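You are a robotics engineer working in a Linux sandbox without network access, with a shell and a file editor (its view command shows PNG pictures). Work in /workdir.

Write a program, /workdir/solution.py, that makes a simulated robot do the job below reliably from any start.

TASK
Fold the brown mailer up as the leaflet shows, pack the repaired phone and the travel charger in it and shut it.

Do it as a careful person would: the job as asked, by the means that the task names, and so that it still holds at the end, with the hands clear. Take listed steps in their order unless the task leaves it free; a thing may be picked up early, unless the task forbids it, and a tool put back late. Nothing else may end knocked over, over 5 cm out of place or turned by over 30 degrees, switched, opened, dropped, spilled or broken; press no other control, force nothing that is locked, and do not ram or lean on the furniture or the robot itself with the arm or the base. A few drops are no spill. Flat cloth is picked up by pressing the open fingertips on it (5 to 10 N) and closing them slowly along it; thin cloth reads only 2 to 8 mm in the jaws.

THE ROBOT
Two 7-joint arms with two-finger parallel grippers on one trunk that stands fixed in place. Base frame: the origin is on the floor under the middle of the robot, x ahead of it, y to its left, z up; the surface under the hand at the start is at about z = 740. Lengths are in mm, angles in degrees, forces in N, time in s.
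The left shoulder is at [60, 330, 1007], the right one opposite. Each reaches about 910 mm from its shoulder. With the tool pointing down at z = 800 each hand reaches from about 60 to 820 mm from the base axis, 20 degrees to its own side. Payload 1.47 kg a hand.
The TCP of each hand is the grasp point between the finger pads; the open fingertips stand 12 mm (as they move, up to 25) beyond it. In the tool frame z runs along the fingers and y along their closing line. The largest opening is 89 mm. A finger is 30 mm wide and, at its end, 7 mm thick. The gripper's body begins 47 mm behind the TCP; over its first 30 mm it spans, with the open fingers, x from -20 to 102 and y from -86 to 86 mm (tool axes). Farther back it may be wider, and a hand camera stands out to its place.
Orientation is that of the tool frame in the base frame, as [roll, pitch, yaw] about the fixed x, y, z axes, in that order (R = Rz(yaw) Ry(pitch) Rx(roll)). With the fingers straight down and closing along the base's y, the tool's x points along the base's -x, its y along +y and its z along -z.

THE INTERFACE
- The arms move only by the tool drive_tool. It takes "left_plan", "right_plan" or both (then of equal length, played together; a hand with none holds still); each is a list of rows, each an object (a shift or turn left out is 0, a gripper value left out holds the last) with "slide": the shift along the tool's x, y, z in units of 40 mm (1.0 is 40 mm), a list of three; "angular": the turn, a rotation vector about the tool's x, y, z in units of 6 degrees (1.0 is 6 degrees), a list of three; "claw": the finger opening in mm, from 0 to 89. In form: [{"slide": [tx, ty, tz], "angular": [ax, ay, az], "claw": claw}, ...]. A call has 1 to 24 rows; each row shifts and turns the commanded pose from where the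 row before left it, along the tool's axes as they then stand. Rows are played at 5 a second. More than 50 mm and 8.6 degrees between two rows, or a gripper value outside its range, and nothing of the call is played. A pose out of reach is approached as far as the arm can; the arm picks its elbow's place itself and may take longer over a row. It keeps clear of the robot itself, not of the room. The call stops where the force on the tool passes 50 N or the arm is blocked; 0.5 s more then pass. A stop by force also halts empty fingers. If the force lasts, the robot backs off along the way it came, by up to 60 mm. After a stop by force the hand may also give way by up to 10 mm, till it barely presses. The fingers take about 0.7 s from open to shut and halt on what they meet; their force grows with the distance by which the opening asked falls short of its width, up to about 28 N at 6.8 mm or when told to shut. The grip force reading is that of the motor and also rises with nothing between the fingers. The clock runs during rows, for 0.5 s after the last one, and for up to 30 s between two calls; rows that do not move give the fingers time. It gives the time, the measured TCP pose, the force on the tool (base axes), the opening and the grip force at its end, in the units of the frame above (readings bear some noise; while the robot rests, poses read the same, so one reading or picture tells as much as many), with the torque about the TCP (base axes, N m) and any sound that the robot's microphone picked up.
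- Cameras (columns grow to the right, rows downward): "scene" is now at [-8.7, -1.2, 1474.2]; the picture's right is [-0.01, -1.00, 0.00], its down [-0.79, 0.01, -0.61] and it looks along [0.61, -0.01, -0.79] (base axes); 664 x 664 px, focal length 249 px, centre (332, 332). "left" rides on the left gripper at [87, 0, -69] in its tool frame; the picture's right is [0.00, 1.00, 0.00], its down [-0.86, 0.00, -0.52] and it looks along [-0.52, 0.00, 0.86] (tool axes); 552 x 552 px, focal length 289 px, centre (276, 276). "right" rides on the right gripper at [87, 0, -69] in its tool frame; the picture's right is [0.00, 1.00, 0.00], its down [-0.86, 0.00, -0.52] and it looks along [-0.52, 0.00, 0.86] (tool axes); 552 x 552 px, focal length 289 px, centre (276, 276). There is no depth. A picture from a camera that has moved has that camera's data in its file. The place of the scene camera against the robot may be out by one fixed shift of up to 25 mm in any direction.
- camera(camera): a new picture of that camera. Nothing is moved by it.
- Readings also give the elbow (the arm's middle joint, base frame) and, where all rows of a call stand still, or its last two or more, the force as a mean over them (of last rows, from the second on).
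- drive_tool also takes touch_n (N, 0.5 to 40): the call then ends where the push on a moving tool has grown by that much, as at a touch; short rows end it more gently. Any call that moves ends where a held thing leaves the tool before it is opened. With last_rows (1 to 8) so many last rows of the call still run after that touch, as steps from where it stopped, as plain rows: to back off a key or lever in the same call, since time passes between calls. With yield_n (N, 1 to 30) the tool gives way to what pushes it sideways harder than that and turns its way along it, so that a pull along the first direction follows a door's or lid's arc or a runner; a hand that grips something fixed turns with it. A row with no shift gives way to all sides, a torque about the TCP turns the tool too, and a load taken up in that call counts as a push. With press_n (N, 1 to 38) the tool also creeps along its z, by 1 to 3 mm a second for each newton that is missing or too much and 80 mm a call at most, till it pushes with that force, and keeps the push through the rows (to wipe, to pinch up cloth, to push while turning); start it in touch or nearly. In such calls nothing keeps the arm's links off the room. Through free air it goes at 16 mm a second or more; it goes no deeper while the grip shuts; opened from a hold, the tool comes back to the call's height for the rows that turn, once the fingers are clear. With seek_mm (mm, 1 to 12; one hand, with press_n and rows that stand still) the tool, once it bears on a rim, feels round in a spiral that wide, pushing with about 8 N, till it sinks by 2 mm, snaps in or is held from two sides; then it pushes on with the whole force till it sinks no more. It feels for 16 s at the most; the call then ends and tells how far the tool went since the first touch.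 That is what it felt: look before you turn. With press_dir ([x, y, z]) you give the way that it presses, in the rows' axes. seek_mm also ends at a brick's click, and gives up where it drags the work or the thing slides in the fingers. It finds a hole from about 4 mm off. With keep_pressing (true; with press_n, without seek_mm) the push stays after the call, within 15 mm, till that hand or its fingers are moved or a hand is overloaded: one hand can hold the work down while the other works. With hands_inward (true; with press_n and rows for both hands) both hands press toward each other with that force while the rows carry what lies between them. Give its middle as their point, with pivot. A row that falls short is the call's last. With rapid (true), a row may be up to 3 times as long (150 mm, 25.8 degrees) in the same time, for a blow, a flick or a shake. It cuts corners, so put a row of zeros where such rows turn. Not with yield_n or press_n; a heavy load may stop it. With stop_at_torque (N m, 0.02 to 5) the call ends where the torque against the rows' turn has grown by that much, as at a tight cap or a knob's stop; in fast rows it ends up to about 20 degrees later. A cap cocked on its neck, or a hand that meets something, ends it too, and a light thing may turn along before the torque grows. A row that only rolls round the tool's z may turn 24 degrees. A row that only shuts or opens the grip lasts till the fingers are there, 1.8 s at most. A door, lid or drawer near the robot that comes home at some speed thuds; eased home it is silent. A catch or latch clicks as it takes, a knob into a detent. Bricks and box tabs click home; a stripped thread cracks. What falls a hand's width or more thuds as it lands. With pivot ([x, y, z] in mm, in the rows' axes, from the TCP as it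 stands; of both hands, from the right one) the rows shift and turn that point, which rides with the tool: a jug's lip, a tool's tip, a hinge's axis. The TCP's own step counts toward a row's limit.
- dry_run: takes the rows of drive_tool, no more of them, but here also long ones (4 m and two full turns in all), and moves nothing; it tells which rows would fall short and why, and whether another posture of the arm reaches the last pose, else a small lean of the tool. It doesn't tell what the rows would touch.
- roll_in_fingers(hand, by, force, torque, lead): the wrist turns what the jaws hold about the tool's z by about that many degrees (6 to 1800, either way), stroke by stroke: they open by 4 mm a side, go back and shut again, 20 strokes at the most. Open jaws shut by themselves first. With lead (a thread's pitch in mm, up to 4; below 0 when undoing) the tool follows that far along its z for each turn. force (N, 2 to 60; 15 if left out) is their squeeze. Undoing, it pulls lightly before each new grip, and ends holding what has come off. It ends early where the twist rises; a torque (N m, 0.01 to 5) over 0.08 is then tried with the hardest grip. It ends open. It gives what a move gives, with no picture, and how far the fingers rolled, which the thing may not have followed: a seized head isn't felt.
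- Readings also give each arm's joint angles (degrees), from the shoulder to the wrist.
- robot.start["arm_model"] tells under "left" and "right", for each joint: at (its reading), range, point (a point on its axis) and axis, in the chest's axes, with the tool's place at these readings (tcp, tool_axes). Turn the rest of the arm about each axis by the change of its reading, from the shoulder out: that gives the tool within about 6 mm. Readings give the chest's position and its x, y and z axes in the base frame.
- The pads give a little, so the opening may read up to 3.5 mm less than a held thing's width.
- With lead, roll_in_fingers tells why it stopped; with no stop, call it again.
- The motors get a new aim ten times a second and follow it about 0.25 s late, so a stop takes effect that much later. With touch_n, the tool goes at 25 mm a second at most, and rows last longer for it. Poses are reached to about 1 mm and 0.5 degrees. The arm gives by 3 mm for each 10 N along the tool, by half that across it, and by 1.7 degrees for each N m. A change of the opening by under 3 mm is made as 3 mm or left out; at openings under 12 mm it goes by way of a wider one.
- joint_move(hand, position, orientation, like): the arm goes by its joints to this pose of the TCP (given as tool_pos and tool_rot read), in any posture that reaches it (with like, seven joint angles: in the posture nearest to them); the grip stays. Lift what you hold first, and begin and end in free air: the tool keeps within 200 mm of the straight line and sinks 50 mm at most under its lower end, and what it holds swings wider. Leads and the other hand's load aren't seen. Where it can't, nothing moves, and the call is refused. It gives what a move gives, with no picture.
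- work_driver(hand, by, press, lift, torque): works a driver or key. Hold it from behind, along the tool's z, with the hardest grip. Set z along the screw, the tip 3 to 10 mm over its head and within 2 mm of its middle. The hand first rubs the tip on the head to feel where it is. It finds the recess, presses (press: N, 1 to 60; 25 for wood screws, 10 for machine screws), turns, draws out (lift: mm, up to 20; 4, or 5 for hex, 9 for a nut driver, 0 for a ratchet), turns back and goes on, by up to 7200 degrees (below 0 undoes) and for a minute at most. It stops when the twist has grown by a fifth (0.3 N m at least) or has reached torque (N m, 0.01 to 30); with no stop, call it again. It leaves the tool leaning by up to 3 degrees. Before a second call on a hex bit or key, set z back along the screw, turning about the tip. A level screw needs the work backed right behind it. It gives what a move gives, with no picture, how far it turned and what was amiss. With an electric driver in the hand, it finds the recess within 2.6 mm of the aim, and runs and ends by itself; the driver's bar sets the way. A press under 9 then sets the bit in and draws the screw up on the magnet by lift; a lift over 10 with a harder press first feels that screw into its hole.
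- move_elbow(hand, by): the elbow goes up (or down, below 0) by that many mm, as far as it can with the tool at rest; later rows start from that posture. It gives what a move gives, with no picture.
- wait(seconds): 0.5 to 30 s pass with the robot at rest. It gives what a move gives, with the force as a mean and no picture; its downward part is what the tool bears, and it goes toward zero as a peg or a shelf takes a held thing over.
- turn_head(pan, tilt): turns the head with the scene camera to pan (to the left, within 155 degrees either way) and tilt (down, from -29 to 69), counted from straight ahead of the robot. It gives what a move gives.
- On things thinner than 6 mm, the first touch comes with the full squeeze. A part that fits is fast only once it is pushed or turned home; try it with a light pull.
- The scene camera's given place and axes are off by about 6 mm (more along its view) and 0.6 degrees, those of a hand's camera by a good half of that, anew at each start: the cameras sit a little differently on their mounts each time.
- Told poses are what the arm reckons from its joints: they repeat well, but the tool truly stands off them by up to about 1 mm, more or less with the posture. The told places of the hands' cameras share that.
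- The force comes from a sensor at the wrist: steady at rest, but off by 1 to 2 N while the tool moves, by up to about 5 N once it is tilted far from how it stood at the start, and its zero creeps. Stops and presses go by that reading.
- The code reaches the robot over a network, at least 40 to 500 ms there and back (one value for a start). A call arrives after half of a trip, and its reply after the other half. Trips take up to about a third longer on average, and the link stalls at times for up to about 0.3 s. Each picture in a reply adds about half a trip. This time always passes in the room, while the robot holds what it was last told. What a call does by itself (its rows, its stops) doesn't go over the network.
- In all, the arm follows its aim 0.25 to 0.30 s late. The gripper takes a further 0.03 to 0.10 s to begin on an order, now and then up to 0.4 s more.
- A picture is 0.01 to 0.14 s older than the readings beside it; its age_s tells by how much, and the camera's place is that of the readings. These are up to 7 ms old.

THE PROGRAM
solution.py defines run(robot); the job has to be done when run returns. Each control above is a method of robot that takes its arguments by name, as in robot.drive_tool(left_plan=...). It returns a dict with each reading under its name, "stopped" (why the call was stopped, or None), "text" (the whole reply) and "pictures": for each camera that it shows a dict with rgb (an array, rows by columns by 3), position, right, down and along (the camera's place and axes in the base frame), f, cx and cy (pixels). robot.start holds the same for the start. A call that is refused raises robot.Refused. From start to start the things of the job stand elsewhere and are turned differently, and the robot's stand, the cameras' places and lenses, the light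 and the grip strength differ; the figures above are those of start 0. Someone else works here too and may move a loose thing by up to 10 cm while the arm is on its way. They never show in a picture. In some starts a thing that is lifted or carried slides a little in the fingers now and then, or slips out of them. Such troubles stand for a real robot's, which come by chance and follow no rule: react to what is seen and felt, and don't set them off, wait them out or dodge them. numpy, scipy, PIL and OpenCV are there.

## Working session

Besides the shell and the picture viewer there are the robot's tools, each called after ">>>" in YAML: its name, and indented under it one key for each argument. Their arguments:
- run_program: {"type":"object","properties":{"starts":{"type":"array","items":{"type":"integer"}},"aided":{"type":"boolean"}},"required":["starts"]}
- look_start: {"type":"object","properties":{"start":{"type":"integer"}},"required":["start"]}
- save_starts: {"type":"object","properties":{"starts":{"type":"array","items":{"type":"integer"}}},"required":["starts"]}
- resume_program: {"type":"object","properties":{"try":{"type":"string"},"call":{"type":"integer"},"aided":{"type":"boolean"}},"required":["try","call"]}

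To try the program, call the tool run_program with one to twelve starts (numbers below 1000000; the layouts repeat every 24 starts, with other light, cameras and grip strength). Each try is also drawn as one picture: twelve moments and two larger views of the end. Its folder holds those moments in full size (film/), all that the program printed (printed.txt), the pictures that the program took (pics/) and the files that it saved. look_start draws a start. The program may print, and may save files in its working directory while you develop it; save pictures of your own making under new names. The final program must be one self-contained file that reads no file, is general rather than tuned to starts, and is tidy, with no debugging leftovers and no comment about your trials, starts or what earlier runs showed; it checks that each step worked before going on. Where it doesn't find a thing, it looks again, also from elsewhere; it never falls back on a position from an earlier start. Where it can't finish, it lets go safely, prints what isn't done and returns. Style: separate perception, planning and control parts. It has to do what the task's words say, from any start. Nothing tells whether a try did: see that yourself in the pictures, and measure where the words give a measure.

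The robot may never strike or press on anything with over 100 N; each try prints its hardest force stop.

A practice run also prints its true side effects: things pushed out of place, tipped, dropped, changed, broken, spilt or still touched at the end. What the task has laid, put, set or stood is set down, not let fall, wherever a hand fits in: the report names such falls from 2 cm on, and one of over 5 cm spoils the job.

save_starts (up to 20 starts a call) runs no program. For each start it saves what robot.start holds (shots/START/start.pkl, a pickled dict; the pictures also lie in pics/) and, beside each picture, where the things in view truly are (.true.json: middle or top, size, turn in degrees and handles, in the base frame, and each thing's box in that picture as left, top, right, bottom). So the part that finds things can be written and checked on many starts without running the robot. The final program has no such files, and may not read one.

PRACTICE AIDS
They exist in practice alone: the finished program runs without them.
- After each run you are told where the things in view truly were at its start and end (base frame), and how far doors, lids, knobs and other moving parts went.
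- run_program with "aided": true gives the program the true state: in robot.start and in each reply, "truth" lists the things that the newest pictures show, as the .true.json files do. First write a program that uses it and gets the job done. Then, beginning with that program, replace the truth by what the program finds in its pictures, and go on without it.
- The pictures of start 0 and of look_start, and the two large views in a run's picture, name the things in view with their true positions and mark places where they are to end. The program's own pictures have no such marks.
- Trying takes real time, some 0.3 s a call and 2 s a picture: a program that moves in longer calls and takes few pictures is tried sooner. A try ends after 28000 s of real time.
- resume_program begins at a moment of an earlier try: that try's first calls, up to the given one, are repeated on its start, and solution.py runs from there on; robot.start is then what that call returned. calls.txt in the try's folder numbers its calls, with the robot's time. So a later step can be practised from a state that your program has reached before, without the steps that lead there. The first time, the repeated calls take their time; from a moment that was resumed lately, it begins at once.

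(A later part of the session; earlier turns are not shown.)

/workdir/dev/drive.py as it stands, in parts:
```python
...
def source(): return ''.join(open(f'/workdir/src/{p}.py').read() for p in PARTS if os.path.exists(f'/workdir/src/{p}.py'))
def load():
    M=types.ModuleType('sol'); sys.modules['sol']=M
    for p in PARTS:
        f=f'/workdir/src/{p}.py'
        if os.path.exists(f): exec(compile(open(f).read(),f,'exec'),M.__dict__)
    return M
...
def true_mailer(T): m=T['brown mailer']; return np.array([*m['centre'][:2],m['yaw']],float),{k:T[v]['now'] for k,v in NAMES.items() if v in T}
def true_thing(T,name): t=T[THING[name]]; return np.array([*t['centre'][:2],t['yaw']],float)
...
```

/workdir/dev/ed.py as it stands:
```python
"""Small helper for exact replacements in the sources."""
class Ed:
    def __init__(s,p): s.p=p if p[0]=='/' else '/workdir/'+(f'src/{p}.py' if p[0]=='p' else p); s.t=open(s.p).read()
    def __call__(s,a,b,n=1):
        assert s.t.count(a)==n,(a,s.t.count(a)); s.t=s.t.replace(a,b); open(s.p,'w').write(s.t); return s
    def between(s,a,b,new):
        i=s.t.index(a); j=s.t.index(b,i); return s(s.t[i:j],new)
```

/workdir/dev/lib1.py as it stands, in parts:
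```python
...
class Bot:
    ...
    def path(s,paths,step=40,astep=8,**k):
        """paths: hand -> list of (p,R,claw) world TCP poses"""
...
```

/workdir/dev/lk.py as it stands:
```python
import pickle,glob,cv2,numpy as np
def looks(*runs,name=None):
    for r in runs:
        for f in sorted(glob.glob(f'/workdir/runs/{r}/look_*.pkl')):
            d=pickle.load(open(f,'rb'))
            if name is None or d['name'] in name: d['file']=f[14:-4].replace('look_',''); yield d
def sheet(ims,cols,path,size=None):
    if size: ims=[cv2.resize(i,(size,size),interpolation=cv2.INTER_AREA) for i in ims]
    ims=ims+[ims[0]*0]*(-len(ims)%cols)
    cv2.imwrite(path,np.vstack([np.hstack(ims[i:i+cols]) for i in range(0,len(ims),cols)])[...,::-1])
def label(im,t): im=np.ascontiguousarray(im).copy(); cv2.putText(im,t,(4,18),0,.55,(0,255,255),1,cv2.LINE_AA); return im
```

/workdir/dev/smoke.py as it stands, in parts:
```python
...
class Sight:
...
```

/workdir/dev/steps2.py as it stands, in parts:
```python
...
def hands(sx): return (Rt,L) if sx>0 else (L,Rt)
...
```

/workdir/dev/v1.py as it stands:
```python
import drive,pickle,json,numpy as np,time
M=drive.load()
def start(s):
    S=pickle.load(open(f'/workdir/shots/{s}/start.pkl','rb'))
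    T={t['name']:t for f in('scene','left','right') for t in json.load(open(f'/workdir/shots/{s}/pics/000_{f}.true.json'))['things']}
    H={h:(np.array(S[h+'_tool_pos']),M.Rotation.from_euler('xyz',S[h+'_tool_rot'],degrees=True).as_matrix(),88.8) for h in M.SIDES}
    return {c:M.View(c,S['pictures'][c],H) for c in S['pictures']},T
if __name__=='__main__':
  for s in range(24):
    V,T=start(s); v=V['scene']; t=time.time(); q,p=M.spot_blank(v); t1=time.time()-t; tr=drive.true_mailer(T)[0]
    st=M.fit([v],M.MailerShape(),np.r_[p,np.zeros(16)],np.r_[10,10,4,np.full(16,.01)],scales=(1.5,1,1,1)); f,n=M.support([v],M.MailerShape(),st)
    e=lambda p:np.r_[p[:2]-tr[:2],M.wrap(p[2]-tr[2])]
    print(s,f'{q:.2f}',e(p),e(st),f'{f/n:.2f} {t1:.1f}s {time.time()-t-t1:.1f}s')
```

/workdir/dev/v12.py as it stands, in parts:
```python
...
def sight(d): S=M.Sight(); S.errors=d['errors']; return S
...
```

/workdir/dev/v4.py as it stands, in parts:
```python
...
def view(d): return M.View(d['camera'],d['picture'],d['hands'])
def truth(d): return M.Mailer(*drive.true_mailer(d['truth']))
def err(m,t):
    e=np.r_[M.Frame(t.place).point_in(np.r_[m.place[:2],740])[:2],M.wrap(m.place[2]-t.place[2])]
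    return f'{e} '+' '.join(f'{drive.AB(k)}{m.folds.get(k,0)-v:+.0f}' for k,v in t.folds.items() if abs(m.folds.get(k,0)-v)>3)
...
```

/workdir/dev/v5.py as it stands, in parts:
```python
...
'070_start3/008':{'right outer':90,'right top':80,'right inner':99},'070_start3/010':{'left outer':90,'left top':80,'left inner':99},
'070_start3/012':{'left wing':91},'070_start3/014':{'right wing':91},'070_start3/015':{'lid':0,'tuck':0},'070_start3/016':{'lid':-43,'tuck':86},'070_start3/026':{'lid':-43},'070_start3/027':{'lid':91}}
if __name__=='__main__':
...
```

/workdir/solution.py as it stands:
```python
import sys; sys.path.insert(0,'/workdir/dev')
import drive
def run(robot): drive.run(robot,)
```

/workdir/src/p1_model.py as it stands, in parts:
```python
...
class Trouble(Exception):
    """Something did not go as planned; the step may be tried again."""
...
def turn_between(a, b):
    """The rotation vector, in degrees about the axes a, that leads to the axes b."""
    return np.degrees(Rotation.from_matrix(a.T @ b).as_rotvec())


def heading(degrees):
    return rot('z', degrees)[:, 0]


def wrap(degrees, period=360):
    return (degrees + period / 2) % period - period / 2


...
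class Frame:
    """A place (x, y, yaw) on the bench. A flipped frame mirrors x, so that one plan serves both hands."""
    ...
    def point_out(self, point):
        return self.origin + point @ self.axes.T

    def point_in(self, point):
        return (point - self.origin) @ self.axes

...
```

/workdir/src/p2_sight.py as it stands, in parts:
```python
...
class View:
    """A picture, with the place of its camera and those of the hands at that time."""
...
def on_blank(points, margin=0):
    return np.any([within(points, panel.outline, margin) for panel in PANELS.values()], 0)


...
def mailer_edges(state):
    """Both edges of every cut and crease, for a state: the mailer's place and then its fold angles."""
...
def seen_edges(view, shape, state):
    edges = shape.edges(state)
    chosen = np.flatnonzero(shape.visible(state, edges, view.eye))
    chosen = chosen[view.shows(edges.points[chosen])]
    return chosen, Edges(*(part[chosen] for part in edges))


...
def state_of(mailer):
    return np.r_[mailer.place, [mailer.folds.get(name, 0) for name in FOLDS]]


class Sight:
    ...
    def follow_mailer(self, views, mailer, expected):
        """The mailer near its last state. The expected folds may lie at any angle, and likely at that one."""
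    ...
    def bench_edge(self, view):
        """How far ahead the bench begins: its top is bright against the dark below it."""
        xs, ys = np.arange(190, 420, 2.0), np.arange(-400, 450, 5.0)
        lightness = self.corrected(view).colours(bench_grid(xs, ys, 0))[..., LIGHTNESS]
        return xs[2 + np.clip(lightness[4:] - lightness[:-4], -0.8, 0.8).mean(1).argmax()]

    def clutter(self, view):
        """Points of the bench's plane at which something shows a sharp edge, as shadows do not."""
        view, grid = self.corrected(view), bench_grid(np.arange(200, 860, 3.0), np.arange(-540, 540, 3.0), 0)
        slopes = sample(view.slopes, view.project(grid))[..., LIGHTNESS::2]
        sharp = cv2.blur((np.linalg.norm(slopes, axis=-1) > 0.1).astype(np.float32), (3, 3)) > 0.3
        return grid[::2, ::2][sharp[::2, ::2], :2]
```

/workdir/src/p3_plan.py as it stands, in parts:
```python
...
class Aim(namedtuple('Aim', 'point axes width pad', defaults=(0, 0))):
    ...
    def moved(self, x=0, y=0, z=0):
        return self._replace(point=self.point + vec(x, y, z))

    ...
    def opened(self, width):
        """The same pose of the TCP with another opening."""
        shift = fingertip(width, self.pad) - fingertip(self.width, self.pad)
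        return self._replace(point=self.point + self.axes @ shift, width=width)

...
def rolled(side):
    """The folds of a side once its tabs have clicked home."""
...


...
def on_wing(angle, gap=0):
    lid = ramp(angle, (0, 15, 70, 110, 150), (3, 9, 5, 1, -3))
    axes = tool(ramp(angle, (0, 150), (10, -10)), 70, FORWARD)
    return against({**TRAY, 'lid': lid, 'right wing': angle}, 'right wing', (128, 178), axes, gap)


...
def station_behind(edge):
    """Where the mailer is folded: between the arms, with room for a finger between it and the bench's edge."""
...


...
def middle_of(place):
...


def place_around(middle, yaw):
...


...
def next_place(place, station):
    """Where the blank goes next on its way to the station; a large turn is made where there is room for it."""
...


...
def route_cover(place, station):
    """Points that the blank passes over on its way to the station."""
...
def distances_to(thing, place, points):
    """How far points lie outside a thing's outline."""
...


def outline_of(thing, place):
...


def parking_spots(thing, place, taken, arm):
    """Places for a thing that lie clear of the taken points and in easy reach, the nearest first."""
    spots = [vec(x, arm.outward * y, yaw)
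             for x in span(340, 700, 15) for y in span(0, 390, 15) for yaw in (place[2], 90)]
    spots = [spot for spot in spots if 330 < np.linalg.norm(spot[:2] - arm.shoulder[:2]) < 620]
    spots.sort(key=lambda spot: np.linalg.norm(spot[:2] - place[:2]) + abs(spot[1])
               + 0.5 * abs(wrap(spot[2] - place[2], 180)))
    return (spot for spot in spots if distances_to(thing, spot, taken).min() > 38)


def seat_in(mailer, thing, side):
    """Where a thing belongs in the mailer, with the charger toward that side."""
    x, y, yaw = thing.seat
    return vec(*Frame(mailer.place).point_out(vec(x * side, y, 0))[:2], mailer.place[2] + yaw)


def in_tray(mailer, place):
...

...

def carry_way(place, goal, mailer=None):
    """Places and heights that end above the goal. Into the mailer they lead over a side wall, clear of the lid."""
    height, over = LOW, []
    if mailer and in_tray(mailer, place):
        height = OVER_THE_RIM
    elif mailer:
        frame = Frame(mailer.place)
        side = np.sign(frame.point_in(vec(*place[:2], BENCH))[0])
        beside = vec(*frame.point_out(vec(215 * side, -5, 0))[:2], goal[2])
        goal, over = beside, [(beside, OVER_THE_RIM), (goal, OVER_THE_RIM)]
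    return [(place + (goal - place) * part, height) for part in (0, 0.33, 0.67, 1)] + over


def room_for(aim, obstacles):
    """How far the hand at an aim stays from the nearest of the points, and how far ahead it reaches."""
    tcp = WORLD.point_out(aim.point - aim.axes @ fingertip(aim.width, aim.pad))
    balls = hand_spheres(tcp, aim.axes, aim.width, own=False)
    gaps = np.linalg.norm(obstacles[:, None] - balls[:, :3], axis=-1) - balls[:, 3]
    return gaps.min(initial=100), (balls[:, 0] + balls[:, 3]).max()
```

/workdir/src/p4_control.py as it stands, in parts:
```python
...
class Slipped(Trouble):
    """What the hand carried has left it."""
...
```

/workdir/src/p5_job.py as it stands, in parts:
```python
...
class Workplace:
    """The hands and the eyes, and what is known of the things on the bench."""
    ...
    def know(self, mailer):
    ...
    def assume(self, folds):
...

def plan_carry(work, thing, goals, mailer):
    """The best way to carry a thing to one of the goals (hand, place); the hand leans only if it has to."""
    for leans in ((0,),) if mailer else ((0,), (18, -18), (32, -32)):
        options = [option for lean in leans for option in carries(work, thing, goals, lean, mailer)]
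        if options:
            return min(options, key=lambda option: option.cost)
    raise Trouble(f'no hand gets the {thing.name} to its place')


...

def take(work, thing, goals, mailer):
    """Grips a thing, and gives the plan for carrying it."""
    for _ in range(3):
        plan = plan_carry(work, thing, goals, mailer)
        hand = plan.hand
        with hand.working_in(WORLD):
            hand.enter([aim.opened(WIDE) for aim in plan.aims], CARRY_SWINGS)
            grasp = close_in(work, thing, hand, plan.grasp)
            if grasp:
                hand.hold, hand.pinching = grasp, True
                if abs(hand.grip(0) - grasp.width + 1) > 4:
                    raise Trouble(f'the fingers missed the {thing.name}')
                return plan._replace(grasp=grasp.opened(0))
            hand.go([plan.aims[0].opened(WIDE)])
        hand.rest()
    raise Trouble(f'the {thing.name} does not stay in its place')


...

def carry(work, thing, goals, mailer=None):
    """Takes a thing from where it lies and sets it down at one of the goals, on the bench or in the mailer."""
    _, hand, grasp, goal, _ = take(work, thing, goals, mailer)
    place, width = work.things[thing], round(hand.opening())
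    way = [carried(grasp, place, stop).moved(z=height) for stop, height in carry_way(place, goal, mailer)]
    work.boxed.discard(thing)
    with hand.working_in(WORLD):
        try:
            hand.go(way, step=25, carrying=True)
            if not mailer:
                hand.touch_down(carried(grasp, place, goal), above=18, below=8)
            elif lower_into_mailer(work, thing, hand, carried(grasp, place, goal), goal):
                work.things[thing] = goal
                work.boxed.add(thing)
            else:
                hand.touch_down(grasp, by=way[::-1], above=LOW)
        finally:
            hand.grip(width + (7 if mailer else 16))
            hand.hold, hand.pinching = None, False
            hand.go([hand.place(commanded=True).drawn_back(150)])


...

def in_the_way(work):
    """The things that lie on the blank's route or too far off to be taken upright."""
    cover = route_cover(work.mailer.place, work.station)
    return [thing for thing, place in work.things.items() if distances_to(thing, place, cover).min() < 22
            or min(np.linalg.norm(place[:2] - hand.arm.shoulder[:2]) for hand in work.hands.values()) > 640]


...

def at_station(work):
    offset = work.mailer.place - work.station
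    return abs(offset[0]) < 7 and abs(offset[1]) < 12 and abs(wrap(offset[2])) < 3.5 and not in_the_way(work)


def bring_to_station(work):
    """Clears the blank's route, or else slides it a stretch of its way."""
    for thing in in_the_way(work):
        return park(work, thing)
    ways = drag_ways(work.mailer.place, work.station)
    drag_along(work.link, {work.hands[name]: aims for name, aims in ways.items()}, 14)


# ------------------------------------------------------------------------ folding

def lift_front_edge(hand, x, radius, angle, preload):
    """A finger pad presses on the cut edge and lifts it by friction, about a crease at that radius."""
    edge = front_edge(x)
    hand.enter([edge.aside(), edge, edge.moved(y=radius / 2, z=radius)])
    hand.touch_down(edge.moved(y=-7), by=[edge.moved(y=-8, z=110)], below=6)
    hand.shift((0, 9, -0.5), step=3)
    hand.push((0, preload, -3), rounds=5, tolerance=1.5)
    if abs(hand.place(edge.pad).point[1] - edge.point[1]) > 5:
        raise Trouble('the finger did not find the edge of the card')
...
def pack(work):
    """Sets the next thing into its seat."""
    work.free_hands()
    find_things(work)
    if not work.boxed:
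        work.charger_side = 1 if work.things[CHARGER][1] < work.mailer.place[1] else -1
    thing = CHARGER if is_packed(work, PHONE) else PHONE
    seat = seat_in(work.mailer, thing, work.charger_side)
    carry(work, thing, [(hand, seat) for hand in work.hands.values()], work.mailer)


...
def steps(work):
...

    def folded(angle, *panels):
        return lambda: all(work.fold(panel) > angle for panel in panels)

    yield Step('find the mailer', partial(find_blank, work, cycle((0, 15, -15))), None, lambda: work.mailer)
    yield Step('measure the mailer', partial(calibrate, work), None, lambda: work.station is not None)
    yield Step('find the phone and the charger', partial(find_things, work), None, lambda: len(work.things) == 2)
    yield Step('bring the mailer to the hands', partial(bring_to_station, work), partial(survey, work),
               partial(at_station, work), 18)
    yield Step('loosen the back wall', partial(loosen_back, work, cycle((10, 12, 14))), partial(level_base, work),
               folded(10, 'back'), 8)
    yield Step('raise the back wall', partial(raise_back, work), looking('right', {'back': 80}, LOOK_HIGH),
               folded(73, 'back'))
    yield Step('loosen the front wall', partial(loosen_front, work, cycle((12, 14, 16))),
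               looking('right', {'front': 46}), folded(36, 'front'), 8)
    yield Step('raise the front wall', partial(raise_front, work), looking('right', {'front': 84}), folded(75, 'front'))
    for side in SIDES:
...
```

```bash
cd /workdir; cat dev/t6.py; nproc; for s in $(seq 0 23); do python - <<E
import json,glob
T=json.load(open(glob.glob('/workdir/shots/$s/pics/*scene.true.json')[0]))
T=T if isinstance(T,list) else T.get('things',T)
print($s,[(t['name'][-7:],t['centre'][:2],t['yaw']) for t in T if t['name'] in('brown mailer','repaired phone','travel charger')])
E
done
```

```text
import drive,pickle,json,time,numpy as np
M=drive.load()
class R: pass
for s in range(24):
    r=R(); r.start=pickle.load(open(f'/workdir/shots/{s}/start.pkl','rb')); M.Sight=lambda:R()
    T={t['name']:t for f in('scene','left','right') for t in json.load(open(f'/workdir/shots/{s}/pics/000_{f}.true.json'))['things']}
    w=M.Workplace(r); w.know(M.Mailer(drive.true_mailer(T)[0],{})); w.things={t:drive.true_thing(T,t.name) for t in(M.PHONE,M.CHARGER)}
    w.sight.is_bare=lambda v,t,spot,th:-330<spot[1]<380; w.rest=lambda h:0; out=[]; t0=time.time()
    def carry(work,thing,goals):
        P=list(M.islice(M.plan_carry(work,thing,goals,4,30,False),2))
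        if not P: out.append('NONE'); return
        c,h,g,a,gr=min(P,key=lambda p:p[0]); out.append(f'{thing.name} {h.name} {work.things[thing]}->{g} c{c:.0f} lean{np.degrees(np.arccos(-gr.axes[2,2])):.0f} w{gr.width}'); work.things[thing]=g
    w.rest=0; M.carry=lambda *a:(carry(*a),type("H",(),{"rest":lambda s:0})())[1]
    for t in(M.PHONE,M.CHARGER):
        if M.in_the_way(w,t): M.park(w,t)
    print(s,' ; '.join(out),f'{time.time()-t0:.1f}s')
2
0 [(' mailer', [533.0, 178.0], 130.0), ('d phone', [510.0, -195.0], 122.0), ('charger', [642.0, -246.0], -57.0)]
1 [(' mailer', [632.0, 253.0], 73.0), ('d phone', [464.0, -83.0], -96.0), ('charger', [638.0, -163.0], 82.0)]
2 [(' mailer', [570.0, 177.0], 158.0), ('d phone', [485.0, -219.0], -79.0), ('charger', [681.0, -76.0], -15.0)]
3 [(' mailer', [529.0, 218.0], 60.0), ('d phone', [509.0, -77.0], -32.0), ('charger', [723.0, 188.0], 41.0)]
4 [(' mailer', [612.0, 110.0], 50.0), ('d phone', [668.0, -153.0], 25.0), ('charger', [818.0, -129.0], -115.0)]
5 [(' mailer', [643.0, 255.0], 60.0), ('d phone', [718.0, -128.0], 142.0), ('charger', [526.0, -1.0], -27.0)]
6 [(' mailer', [436.0, 89.0], 153.0), ('d phone', [682.0, -110.0], -14.0), ('charger', [586.0, -128.0], 127.0)]
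7 [(' mailer', [639.0, 150.0], 92.0), ('d phone', [558.0, -204.0], -59.0), ('charger', [534.0, -80.0], 42.0)]
8 [(' mailer', [643.0, 116.0], 52.0), ('d phone', [458.0, -85.0], -96.0), ('charger', [714.0, -131.0], 28.0)]
9 [(' mailer', [566.0, 38.0], -69.0), ('d phone', [728.0, -282.0], 112.0), ('charger', [763.0, -177.0], -32.0)]
10 [(' mailer', [638.0, 250.0], 89.0), ('d phone', [514.0, -142.0], -24.0), ('charger', [747.0, -53.0], -27.0)]
11 [(' mailer', [576.0, 214.0], 14.0), ('d phone', [495.0, -155.0], 116.0), ('charger', [727.0, -194.0], 8.0)]
12 [(' mailer', [623.0, 78.0], 29.0), ('d phone', [699.0, -265.0], -5.0), ('charger', [714.0, -73.0], -22.0)]
13 [(' mailer', [628.0, 87.0], 118.0), ('d phone', [601.0, -320.0], -55.0), ('charger', [741.0, -281.0], 93.0)]
14 [(' mailer', [600.0, 158.0], -2.0), ('d phone', [523.0, -145.0], 114.0), ('charger', [669.0, -191.0], -179.0)]
15 [(' mailer', [589.0, 95.0], 13.0), ('d phone', [648.0, -198.0], 149.0), ('charger', [540.0, -352.0], 40.0)]
16 [(' mailer', [627.0, 138.0], 15.0), ('d phone', [494.0, -167.0], 52.0), ('charger', [646.0, -129.0], -176.0)]
17 [(' mailer', [631.0, 375.0], 51.0), ('d phone', [668.0, -3.0], -71.0), ('charger', [791.0, -143.0], -4.0)]
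18 [(' mailer', [573.0, 185.0], 62.0), ('d phone', [702.0, -280.0], -57.0), ('charger', [662.0, -112.0], 51.0)]
19 [(' mailer', [571.0, 170.0], -11.0), ('d phone', [443.0, -127.0], -176.0), ('charger', [693.0, -82.0], 12.0)]
20 [(' mailer', [629.0, 130.0], 67.0), ('d phone', [584.0, -138.0], 101.0), ('charger', [654.0, -297.0], 128.0)]
21 [(' mailer', [476.0, 113.0], -106.0), ('d phone', [597.0, -118.0], -150.0), ('charger', [696.0, -123.0], 169.0)]
22 [(' mailer', [519.0, -28.0], 53.0), ('d phone', [657.0, -266.0], -173.0), ('charger', [747.0, -335.0], -50.0)]
23 [(' mailer', [528.0, 207.0], 126.0), ('d phone', [535.0, -122.0], -58.0), ('charger', [734.0, -118.0], 59.0)]
```

```bash
cd /workdir/dev; cat > w1.py <<'E'
from lk import *
import drive,sys,time
M=drive.load()
class R: pass
def setup(s):
    f=sorted(glob.glob(f'/workdir/runs/07[3-9]_start{s}/look_004.pkl') or glob.glob(f'/workdir/runs/*_start{s}/look_004.pkl'))[-1]
    d=pickle.load(open(f,'rb')); v=d['views'][-1]
    r=R(); r.start=pickle.load(open(f'/workdir/shots/{s}/start.pkl','rb'))
    w=M.Workplace(r); w.sight.errors=d['errors']; w.overview=M.View(v['camera'],v['picture'],v['hands'])
    T=v['truth']; w.know(M.Mailer(drive.true_mailer(T)[0],{})); w.things={t:drive.true_thing(T,t.name) for t in(M.PHONE,M.CHARGER)}
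    w.station=M.station_behind(w.sight.bench_edge(w.overview)); assert v['camera']=='scene',f
    for h in w.hands.values(): h.home=M.Frame(w.station,flipped=h.name=='left')
    return w
if __name__=='__main__':
    w=setup(3); cover=M.route_cover(w.mailer.place,w.station); cl=w.sight.clutter(w.overview)
    print(M.distances_to(M.CHARGER,w.things[M.CHARGER],cover).min())
    im=np.full((760,1100,3),255,np.uint8); P=lambda p:(int(550-p[1]),int(930-p[0]))
    for p in cover: cv2.circle(im,P(p),1,(200,120,0),-1)
    for p in cl: cv2.circle(im,P(p),2,(0,0,0),-1)
    for t,pl in w.things.items():
        for p in M.outline_of(t,pl): cv2.circle(im,P(p),2,(0,0,255),-1)
    for h in w.hands.values():
        for r in(330,620): cv2.circle(im,P(h.arm.shoulder),r,(0,160,0),1)
    cv2.imwrite('a.png',im)
E
python w1.py
```

```text
0.0
```

View /workdir/dev/a.png

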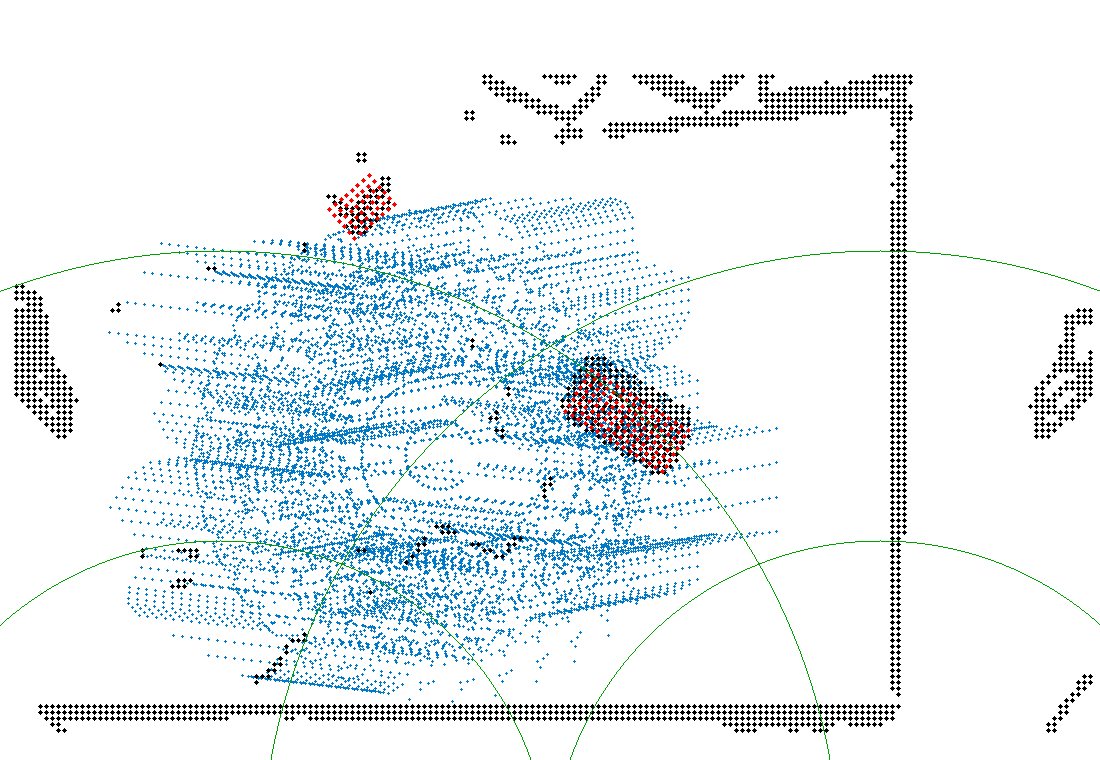

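```bash
cd /workdir; python - <<'E'
import sys; sys.path.insert(0,'dev')
from ed import Ed
p=Ed('p3_plan')
p.between('def parking_spots(','def seat_in(','''def parking_spots(thing, place, taken, arm, reach):
    """Places for a thing that lie clear of the taken points and within that reach, the nearest first."""
    spots = [vec(x, arm.outward * y, yaw)
             for x in span(340, 745, 15) for y in span(0, 390, 15) for yaw in (place[2], 90)]
    spots = [spot for spot in spots if 330 < np.linalg.norm(spot[:2] - arm.shoulder[:2]) < reach]
    spots.sort(key=lambda spot: np.linalg.norm(spot[:2] - place[:2]) + abs(spot[1])
               + 0.5 * abs(wrap(spot[2] - place[2], 180)))
    return (spot for spot in spots if distances_to(thing, spot, taken).min() > 38)


''')
p.between('def carry_way(','def room_for(','''def carry_way(place, goal, mailer=None):
    """Places and heights that end above the goal. Into the mailer they lead round the lid and over a side wall."""
    def straight(first, last, height):
        return [(first + (last - first) * part, height) for part in (0, 0.33, 0.67, 1)]

    if not mailer or in_tray(mailer, place):
        return straight(place, goal, OVER_THE_RIM if mailer else LOW)
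    frame = Frame(mailer.place)
    x, y, _ = frame.point_in(vec(*place[:2], BENCH))
    clear = vec(*frame.point_out(vec(np.sign(x) * max(abs(x), 215), y, 0))[:2], place[2])
    beside = vec(*frame.point_out(vec(np.sign(x) * 215, -5, 0))[:2], goal[2])
    return [(place, LOW), *straight(clear, beside, LOW), (beside, OVER_THE_RIM), (goal, OVER_THE_RIM)]


''')
e=Ed('p5_job')
e('''def plan_carry(work, thing, goals, mailer):
    """The best way to carry a thing to one of the goals (hand, place); the hand leans only if it has to."""
    for leans in ((0,),) if mailer else ((0,), (18, -18), (32, -32)):
''','''def plan_carry(work, thing, choices, mailer):
    """The best way to a goal (hand, place) of the first choice that has one; the hand leans only if it has to."""
    for goals, leans in product(choices, ((0,), (18, -18), (32, -32))[:1 if mailer else 3]):
''')
e('def take(work, thing, goals, mailer):','def take(work, thing, choices, mailer):')
e('plan = plan_carry(work, thing, goals, mailer)','plan = plan_carry(work, thing, choices, mailer)')
e('''def carry(work, thing, goals, mailer=None):
    """Takes a thing from where it lies and sets it down at one of the goals, on the bench or in the mailer."""
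    _, hand, grasp, goal, _ = take(work, thing, goals, mailer)''','''def carry(work, thing, choices, mailer=None):
    """Takes a thing from where it lies and sets it down at a goal, on the bench or in the mailer."""
    _, hand, grasp, goal, _ = take(work, thing, choices, mailer)''')
e("carry(work, thing, [(hand, seat) for hand in work.hands.values()], work.mailer)","carry(work, thing, [[(hand, seat) for hand in work.hands.values()]], work.mailer)")
e.between('def in_the_way(work):','def bring_to_station(','''def at_station(work):
    offset = work.mailer.place - work.station
    return abs(offset[0]) < 7 and abs(offset[1]) < 12 and abs(wrap(offset[2])) < 3.5


def misplaced(work):
    """The things that lie on the blank's route or, once it has arrived, too far off to be taken upright."""
    cover, reach = route_cover(work.mailer.place, work.station), 640 if at_station(work) else np.inf
    return [thing for thing, place in work.things.items() if distances_to(thing, place, cover).min() < 22
            or min(np.linalg.norm(place[:2] - hand.arm.shoulder[:2]) for hand in work.hands.values()) > reach]


def park(work, thing):
    """Lays a thing aside where the bench is bare, in easy reach if there is room."""
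    place, clutter = work.things[thing], work.sight.clutter(work.overview)
    taken = np.vstack([route_cover(work.mailer.place, work.station), clutter[distances_to(thing, place, clutter) > 28]]
                      + [outline_of(other, at) for other, at in work.things.items() if other != thing])
    carry(work, thing, [[(hand, spot) for hand in work.hands.values()
                         for spot in islice(parking_spots(thing, place, taken, hand.arm, reach), 2)]
                        for reach in (620, 780)])


''')
e("    for thing in in_the_way(work):","    for thing in misplaced(work):")
e("               partial(at_station, work), 18)","               lambda: at_station(work) and not misplaced(work), 20)")
E
cd dev; cat > w2.py <<'E'
"""Planning only: parks, drags and packs on each layout, with disturbances."""
from w1 import *
import sys
rng=np.random.default_rng(int(sys.argv[1])); jig=float(sys.argv[2])
def room_on_way(w,plan,thing):
    edges=M.mailer_edges(M.state_of(w.mailer)).points; edges=edges[edges[:,2]>750]; A=plan.aims[1:-2]; out=[]
    from scipy.spatial.transform import Rotation as Ro
    for a,b in zip(A,A[1:]):
        sp=M.turn_between(a.axes,b.axes)
        for t in np.linspace(0,1,8): out.append(M.room_for(M.Aim(a.point+(b.point-a.point)*t,a.axes@Ro.from_rotvec(np.radians(sp*t)).as_matrix(),a.width),edges)[0])
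    return out[0],min(out)
def nudge(w,thing):
    for _ in range(100):
        p=w.things[thing]+np.r_[M.heading(rng.uniform(0,360))[:2]*rng.uniform(60,100),0]
        rim=M.mailer_edges(M.state_of(w.mailer)).points; rim=rim[rim[:,2]<765,:2]
        o=[M.outline_of(t,a) for t,a in w.things.items() if t!=thing]
        if M.distances_to(thing,p,np.vstack([rim,*o])).min()>10 and p[1]>-330 and p[0]<800 and not(M.on_blank(M.Frame(w.mailer.place).point_in(np.r_[p[:2],740])) and not w.mailer.folds) and not M.in_tray(w.mailer,p): w.things[thing]=p; return
for s in map(int,sys.argv[3:] or range(24)):
    w=setup(s); out=[]; t0=time.time(); old=[M.outline_of(t,a) for t,a in w.things.items()]
    cl=w.sight.clutter(w.overview)
    for t,a in w.things.items(): cl=cl[M.distances_to(t,a,cl)>28]
    cl=cl[~M.on_blank(M.Frame(w.mailer.place).point_in(np.c_[cl,np.full(len(cl),740)]),12)]; w.sight.clutter=lambda v:cl
    def carry(work,thing,choices,mailer=None):
        if rng.random()<jig: nudge(w,thing)
        p=M.plan_carry(work,thing,choices,mailer); lean=np.degrees(np.arccos(-p.grasp.axes[2,2]))
        out.append(f'{thing.name[0]}{p.hand.name[0]}{work.things[thing][:2].round().astype(int)}'+(f'>{p.goal[:2].round().astype(int)}l{lean:.0f}' if not mailer else ' room%.0f/%.0f'%room_on_way(w,p,thing))); work.things[thing]=p.goal
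    def drag(link,ways,f):
        a=list(ways.values()); P=w.mailer.place; F=M.Frame(P)
        p0=[x[0].point[:2]+(x[-1].point[:2]-x[0].point[:2])*0 for x in a]; goal=M.next_place(P,w.station)
        turn=np.clip(goal[2]-P[2],-60,60) if len(a)>1 else 0
        w.know(M.Mailer(M.place_around(M.middle_of(goal),P[2]+turn),{})); out.append('d')
    M.carry,M.drag_along=carry,drag
    try:
        for k in range(20):
            if M.at_station(w) and not M.misplaced(w): break
            M.bring_to_station(w)
        else: out.append('ENDLESS')
        w.assume({**M.TRAY,**M.rolled('left'),**M.rolled('right'),'lid':-43,'tuck':86,'left wing':87,'right wing':87})
        w.free_hands=lambda:0; M.find_things=lambda w:0
        for t in(M.PHONE,M.CHARGER): M.pack(w); w.boxed.add(t)
    except M.Trouble as e: out.append(f'TROUBLE {e} {w.things}')
    print(s,' '.join(out).replace('[ ','[').replace('  ',' '),f'{time.time()-t0:.0f}s',flush=True)
E
(python w2.py 0 0 $(seq 0 11) > /tmp/a.txt 2>&1 &  python w2.py 0 0 $(seq 12 23) > /tmp/b.txt 2>&1; wait); cat /tmp/a.txt /tmp/b.txt
```

```text
0 pr[510 -195]>[505 -300]l0 d d d pr[505 -300] room100/91 cr[642 -246] room64/23 3s
1 pr[464 -83]>[595 -255]l0 cr[638 -163]>[460 -285]l0 d d d d d pr[595 -255] room100/88 cr[460 -285] room79/42 5s
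2 pr[485 -219]>[610 -225]l0 cr[681 -76]>[670 -315]l0 d d d d pr[610 -225] room93/80 cr[670 -315] room100/40 6s
3 pr[509 -77]>[610 -210]l0 cr[723 188]>[730 -150]l32 d d d pr[610 -210]>[625 -240]l0 d cl[730 -150]>[655 210]l32 pr[625 -240] room100/18 cl[655 210] room61/10 17s
4 pr[668 -153]>[655 -210]l0 d d d d cr[818 -129]>[655 -300]l18 pr[655 -210] room84/76 cr[655 -300] room100/31 9s
5 pr[718 -128]>[670 -225]l0 cr[526 -1]>[535 -285]l0 d d d d pr[670 -225] room100/79 cr[535 -285] room100/42 5s
6 pr[682 -110]>[670 -240]l0 cr[586 -128]>[580 -210]l0 d d d d pr[670 -240] room100/83 cr[580 -210] room27/18 6s
7 pr[558 -204]>[595 -240]l0 cr[534 -80]>[460 -285]l0 d d d d d pr[595 -240] room100/83 cr[460 -285] room79/42 6s
8 pr[458 -85]>[610 -210]l0 cr[714 -131]>[670 -315]l0 d d d d pr[610 -210] room78/75 cr[670 -315] room100/27 6s
9 d pr[728 -282]>[670 -270]l0 cr[763 -177]>[535 -285]l18 pr[670 -270] room100/88 cr[535 -285] room100/42 9s
10 pr[514 -142]>[580 -240]l0 cr[747 -53]>[670 -255]l18 d d d d d pr[580 -240] room100/86 cr[670 -255] room100/30 8s
11 pr[495 -155]>[610 -210]l0 d d d d cr[727 -194]>[670 -300]l0 pr[610 -210] room78/75 cr[670 -300] room100/25 5s
12 cr[714 -73]>[610 -210]l0 d d d d pr[699 -265]>[670 -330]l0 pr[670 -330] room100/91 cr[610 -210] room60/36 5s
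13 d d d d d cr[741 -281]>[655 -210]l0 pr[601 -320] room100/91 cr[655 -210] room61/10 3s
14 pr[523 -145]>[565 -270]l0 d d d pr[565 -270] room100/91 cr[669 -191] room80/30 3s
15 pr[648 -198]>[655 -210]l0 d d d d pr[655 -210] room95/76 cr[540 -352] room100/39 2s
16 pr[494 -167]>[610 -225]l0 cr[646 -129]>[550 -300]l0 d d d d pr[610 -225] room93/80 cr[550 -300] room100/30 5s
17 pr[668 -3]>[655 -210]l0 d d d d cr[791 -143]>[520 -285]l18 pr[655 -210] room84/76 cr[520 -285] room79/42 10s
18 cr[662 -112]>[625 -210]l0 d d d d d pr[702 -280]>[670 -300]l0 pr[670 -300] room100/90 cr[625 -210] room82/11 5s
19 pr[443 -127]>[595 -240]l0 cr[693 -82]>[505 -300]l0 d d d pr[595 -240] room100/85 cr[505 -300] room100/34 5s
20 pr[584 -138]>[520 -300]l0 d d d d d pr[520 -300] room100/91 cr[654 -297] room100/34 3s
21 pr[597 -118]>[610 -210]l0 cr[696 -123]>[670 -315]l0 d pr[610 -210] room78/75 cr[670 -315] room100/41 5s
22 d d d d cr[747 -335]>[565 -270]l0 pr[657 -266] room100/87 cr[565 -270] room68/31 3s
23 pr[535 -122]>[610 -210]l0 cr[734 -118]>[670 -300]l0 d d d d pr[610 -210] room78/75 cr[670 -300] room100/29 6s
```

```bash
cd /workdir; python - <<'E'
import sys; sys.path.insert(0,'dev')
from ed import Ed
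p=Ed('p3_plan')
p("span(340, 745, 15)","span(340, 775, 15)")
p("max(abs(x), 215)","max(abs(x), BESIDE)")
p("np.sign(x) * 215, -5","np.sign(x) * BESIDE, -5")
p("LOW, OVER_THE_RIM = 30, 80","LOW, OVER_THE_RIM, BESIDE = 30, 80, 240")
E
cd dev; python w2.py 0 0 3 13 18; (timeout 500 python w2.py 1 .5 $(seq 0 23) > /tmp/a.txt 2>&1 &  timeout 500 python w2.py 2 .5 $(seq 0 23) > /tmp/b.txt 2>&1; wait); cat /tmp/a.txt /tmp/b.txt | grep -E "TROUB|ENDL|room[-0-9]+/(-[0-9]+|[0-9]|1[0-5]) |l32|Error"
```

```text
3 pr[509 -77]>[610 -210]l0 cl[723 188]>[775 210]l0 d d d pr[610 -210]>[640 -210]l0 d cl[775 210]>[670 225]l18 pr[640 -210] room88/54 cl[670 225] room62/39 13s
13 d d d d d cr[741 -281]>[655 -210]l0 pr[601 -320] room100/100 cr[655 -210] room61/35 3s
18 cr[662 -112]>[625 -210]l0 d d d d d pr[702 -280]>[670 -300]l0 pr[670 -300] room100/100 cr[625 -210] room82/36 5s
11 pr[492 -92]>[610 -210]l0 d d d d cr[734 -282]>[670 -300]l0 pr[555 -156] room18/13 cr[670 -300] room100/46 5s
12 cr[634 -121]>[610 -210]l0 d d d d pr[699 -265]>[670 -330]l0 pr[723 -287] room100/100 cr[582 -143] room6/2 5s
16 pr[426 -162]>[610 -225]l0 cr[555 -132]>[550 -300]l0 d d d d pr[668 -146] room10/-9 cr[524 -210] room58/41 5s
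10 pr[597 -195]>[580 -240]l0 cr[768 27]>[670 -255]l32 d d d d d pr[580 -240] room100/100 cr[701 -183] room51/41 10s
23 pr[503 -35]>[610 -210]l0 cr[721 -42]>[670 -300]l18 d d d d pr[592 -139] room5/5 cr[651 -241] room75/35 10s
```

```bash
cd /workdir; python - <<'E'
import sys; sys.path.insert(0,'dev')
from ed import Ed
e=Ed('p5_job')
e('''        room, ahead = room_for(grasp.opened(grasp.width + 16), obstacles)
        risk = 8 * max(0, 6 - room) + max(0, ahead - max(740, place[0] + 50))
''','''        room, ahead = room_for(grasp.opened(grasp.width + 16), obstacles)
        room = min(room, room_for(grasp.moved(z=LOW), obstacles)[0])
        risk = 8 * max(0, 6 - room) + max(0, ahead - max(740, place[0] + 50))
''')
s=Ed('p2_sight')
s("for reach, turn in ((16, 4), (70, 26)):","for reach, turn in ((16, 4), (70, 26), (160, 40))[:1 + len(views)]:")
E
cd dev; cat > w3.py <<'E'
from v4 import *
for d in looks('077_start13',name=('follow_mailer',)):
    if d['result'] is not None or len(d['views'])<2: continue
    S=M.Sight(); S.errors=d['errors']; t=time.time()
    try: m=S.follow_mailer([view(v) for v in d['views']],M.Mailer(*d['args'][0][1:]),d['args'][1]); print(d['file'],err(m,truth(d['views'][-1])),time.time()-t)
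    except M.Trouble as e: print(d['file'],e,time.time()-t)
    break
E
python w3.py; grep -E "SEEN|TROUB" ../runs/077_start13/log.txt | sed -n '66,80p' | cut -c1-150
```

```text
077_start13/070 [-2.1  1.3  0.2]  100.8096935749054
   SEEN 66 held_thing r charger [434.  -63.1  88.7] ERR [-1.   0.9 -0.3] scnan cl0.39 (0.1s)
   SEEN 67 held_thing r charger [434.  -63.1  88.7] ERR [-0.   1.9 -0.3] scnan cl0.41 (0.1s)
   SEEN 68 held_thing r charger [434.  -63.1  88.7] ERR [ 1.   0.9 -0.3] scnan cl0.37 (0.1s)
   SEEN 69 follow_mailer r None scnan cl0.37 (19.8s)
   SEEN 70 follow_mailer rr None scnan cl0.34 (35.2s)
   SEEN 71 find_thing s phone [355.7 113.5 157. ] ERR [ 2.7 -0.5 -0. ] sc0.77 cl0.81 (0.2s)
   SEEN 72 find_thing s charger [ 617.7 -137.9  282.5] ERR [1.7 0.1 5.5] sc0.99 cl0.59 (0.2s)
   SEEN 73 find_thing l phone [352.1 113.8 156.7] ERR [-0.9 -0.2 -0.3] sc1.00 cl0.69 (0.1s)
   SEEN 74 find_thing l phone [334.4  65.7 -22.2] ERR [-18.6 -48.3   0.8] sc1.00 cl0.46 (0.1s)
   SEEN 75 find_thing l phone None sc0.67 cl0.39 (0.1s)
   TROUBLE the phone is not to be seen
   SEEN 76 follow_mailer r None scnan cl0.32 (17.9s)
   SEEN 77 follow_mailer rr None scnan cl0.36 (42.6s)
   SEEN 78 find_thing s phone [356.  113.4 156.9] ERR [ 3.  -0.6 -0.1] sc0.77 cl0.81 (0.2s)
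   SEEN 79 find_thing s charger [ 617.7 -137.9  282.5] ERR [1.7 0.1 5.5] sc0.99 cl0.59 (0.2s)
```

```bash
cd /workdir; python - <<'E'
import sys; sys.path.insert(0,'dev')
from ed import Ed
s=Ed('p2_sight')
s("    seen = [seen_edges(view, shape, state)[1] for view in views]\n","    seen = [Edges(*(part[::1 + reach // 60] for part in seen_edges(view, shape, state)[1])) for view in views]\n")
s('''"""The mailer near its last state. The expected folds may lie at any angle, and likely at that one."""''','''"""The mailer near its last state, or farther off if two views show it.

        The expected folds may lie at any angle, and likely at that one.
        """''')
c=Ed('p4_control')
c('''class Slipped(Trouble):
    """What the hand carried has left it."""


''','')
c("raise Slipped(","raise Trouble(")
import drive,re,ast
src=drive.source(); tree=ast.parse(src)
names=[]
for n in ast.walk(tree):
    if isinstance(n,(ast.FunctionDef,ast.ClassDef)): names.append(n.name)
    if isinstance(n,(ast.Import,ast.ImportFrom)): names+= [a.asname or a.name for a in n.names]
for n in tree.body:
    if isinstance(n,ast.Assign): names+=[x.id for t in n.targets for x in ast.walk(t) if isinstance(x,ast.Name)]
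print([n for n in set(names) if len(re.findall(r'\b'+n+r'\b',src))<2])
print([i for i,l in enumerate(src.split('\n')) if len(l)>120], len(src.split('\n')))
print([l for l in src.split('\n') if '#' in l and '====' not in l and '----' not in l])
print(re.findall(r'.*\n.*\n.*\n# =====.*',src))
E
cd dev; python w3.py; timeout 400 python smoke.py | tail -4
```

```text
['run']
[] 1892
["# The mailer's state: its place (x, y, yaw) and the angles of its folds.", '# A thing to pack: its size, the axis by which it is held in the mailer, and its seat (x, y, yaw) there.', '# Things are found by fitting their edges to the pictures. Colours are logarithms of lightness and warmth.', "# Sample points on edges, each with the edge's direction and the outward normals of the two faces that meet there.", '# Points on an outline with their normals, and the steps of colour between that gap inside and outside of it.', "# Plans for the mailer are for the right hand, in the mailer's frame; the left hand takes them mirrored.", '# Plans for moving things about are in the base frame, with heights counted from the bench.', 'GIVE = 0.55  # mm that the arm gives for each newton', 'SWINGS, CARRY_SWINGS, ROLL_SWINGS = (0, 20, 40, 55, 70), (0, 30, 55), (55, 62, 70)  # how far the elbow may swing out', '            if height > 10:  # it stands on the edge of the other thing', "    swing_back_wall(work, holder, 85)  # keeps the lid's wing behind the rising flap", '    swing_back_wall(work, holder, 90)  # lowers the back ear under the rolled wall']
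['    """Something did not go as planned; the step may be tried again."""\n\n\n# ======================================================================== geometry', 'WORLD = Frame((0, 0, 0))\n\n\n# ======================================================================== models', '        return sorted(found, key=lambda posture: posture[0])\n\n\n# ======================================================================== perception', '        slopes = sample(view.slopes, view.project(grid))[..., LIGHTNESS::2]\n        sharp = cv2.blur((np.linalg.norm(slopes, axis=-1) > 0.1).astype(np.float32), (3, 3)) > 0.3\n        return grid[::2, ::2][sharp[::2, ::2], :2]\n# ======================================================================== planning', '    balls = hand_spheres(tcp, aim.axes, aim.width, own=False)\n    gaps = np.linalg.norm(obstacles[:, None] - balls[:, :3], axis=-1) - balls[:, 3]\n    return gaps.min(initial=100), (balls[:, 0] + balls[:, 3]).max()\n# ======================================================================== control', '            hand.go([aim.moved(z=30), aim.moved(*50 * unit(hand.arm.shoulder[:2] - aim.point[:2]), 115)])\n\n\n# ======================================================================== the job']
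077_start13/070 [-2.1  1.3  0.2]  53.72507929801941
undefined: []
12 35 0 12   trouble in loosen the back wall : the finger did not find the edge of the card
53 54   trouble in loosen the front wall : the finger did not find the edge of the card
42 19 43 38 17 71 61 38 43 35 34 40 = 647
```

```bash
cd /workdir; cat > dev/build.py <<'E'
import sys; sys.path.insert(0,'/workdir/dev')
import drive
open('/workdir/solution.py','w').write('\n\n\n'.join(open(f'/workdir/src/{p}.py').read().strip('\n') for p in drive.PARTS)+'\n')
E
python dev/build.py; python -c "
import solution; print(solution.run)"; wc solution.py; grep -n "open(\|import " solution.py; mkdir -p keep; cp solution.py keep/v1.py
```

```text
<function run at 0x7fdc7b87c7c0>
 1895 10215 86717 solution.py
6:import re
7:from collections import namedtuple
8:from contextlib import contextmanager, suppress
9:from copy import copy
10:from functools import partial
11:from itertools import cycle, islice, permutations, product
13:import cv2
14:import numpy as np
15:from scipy.spatial.transform import Rotation
```

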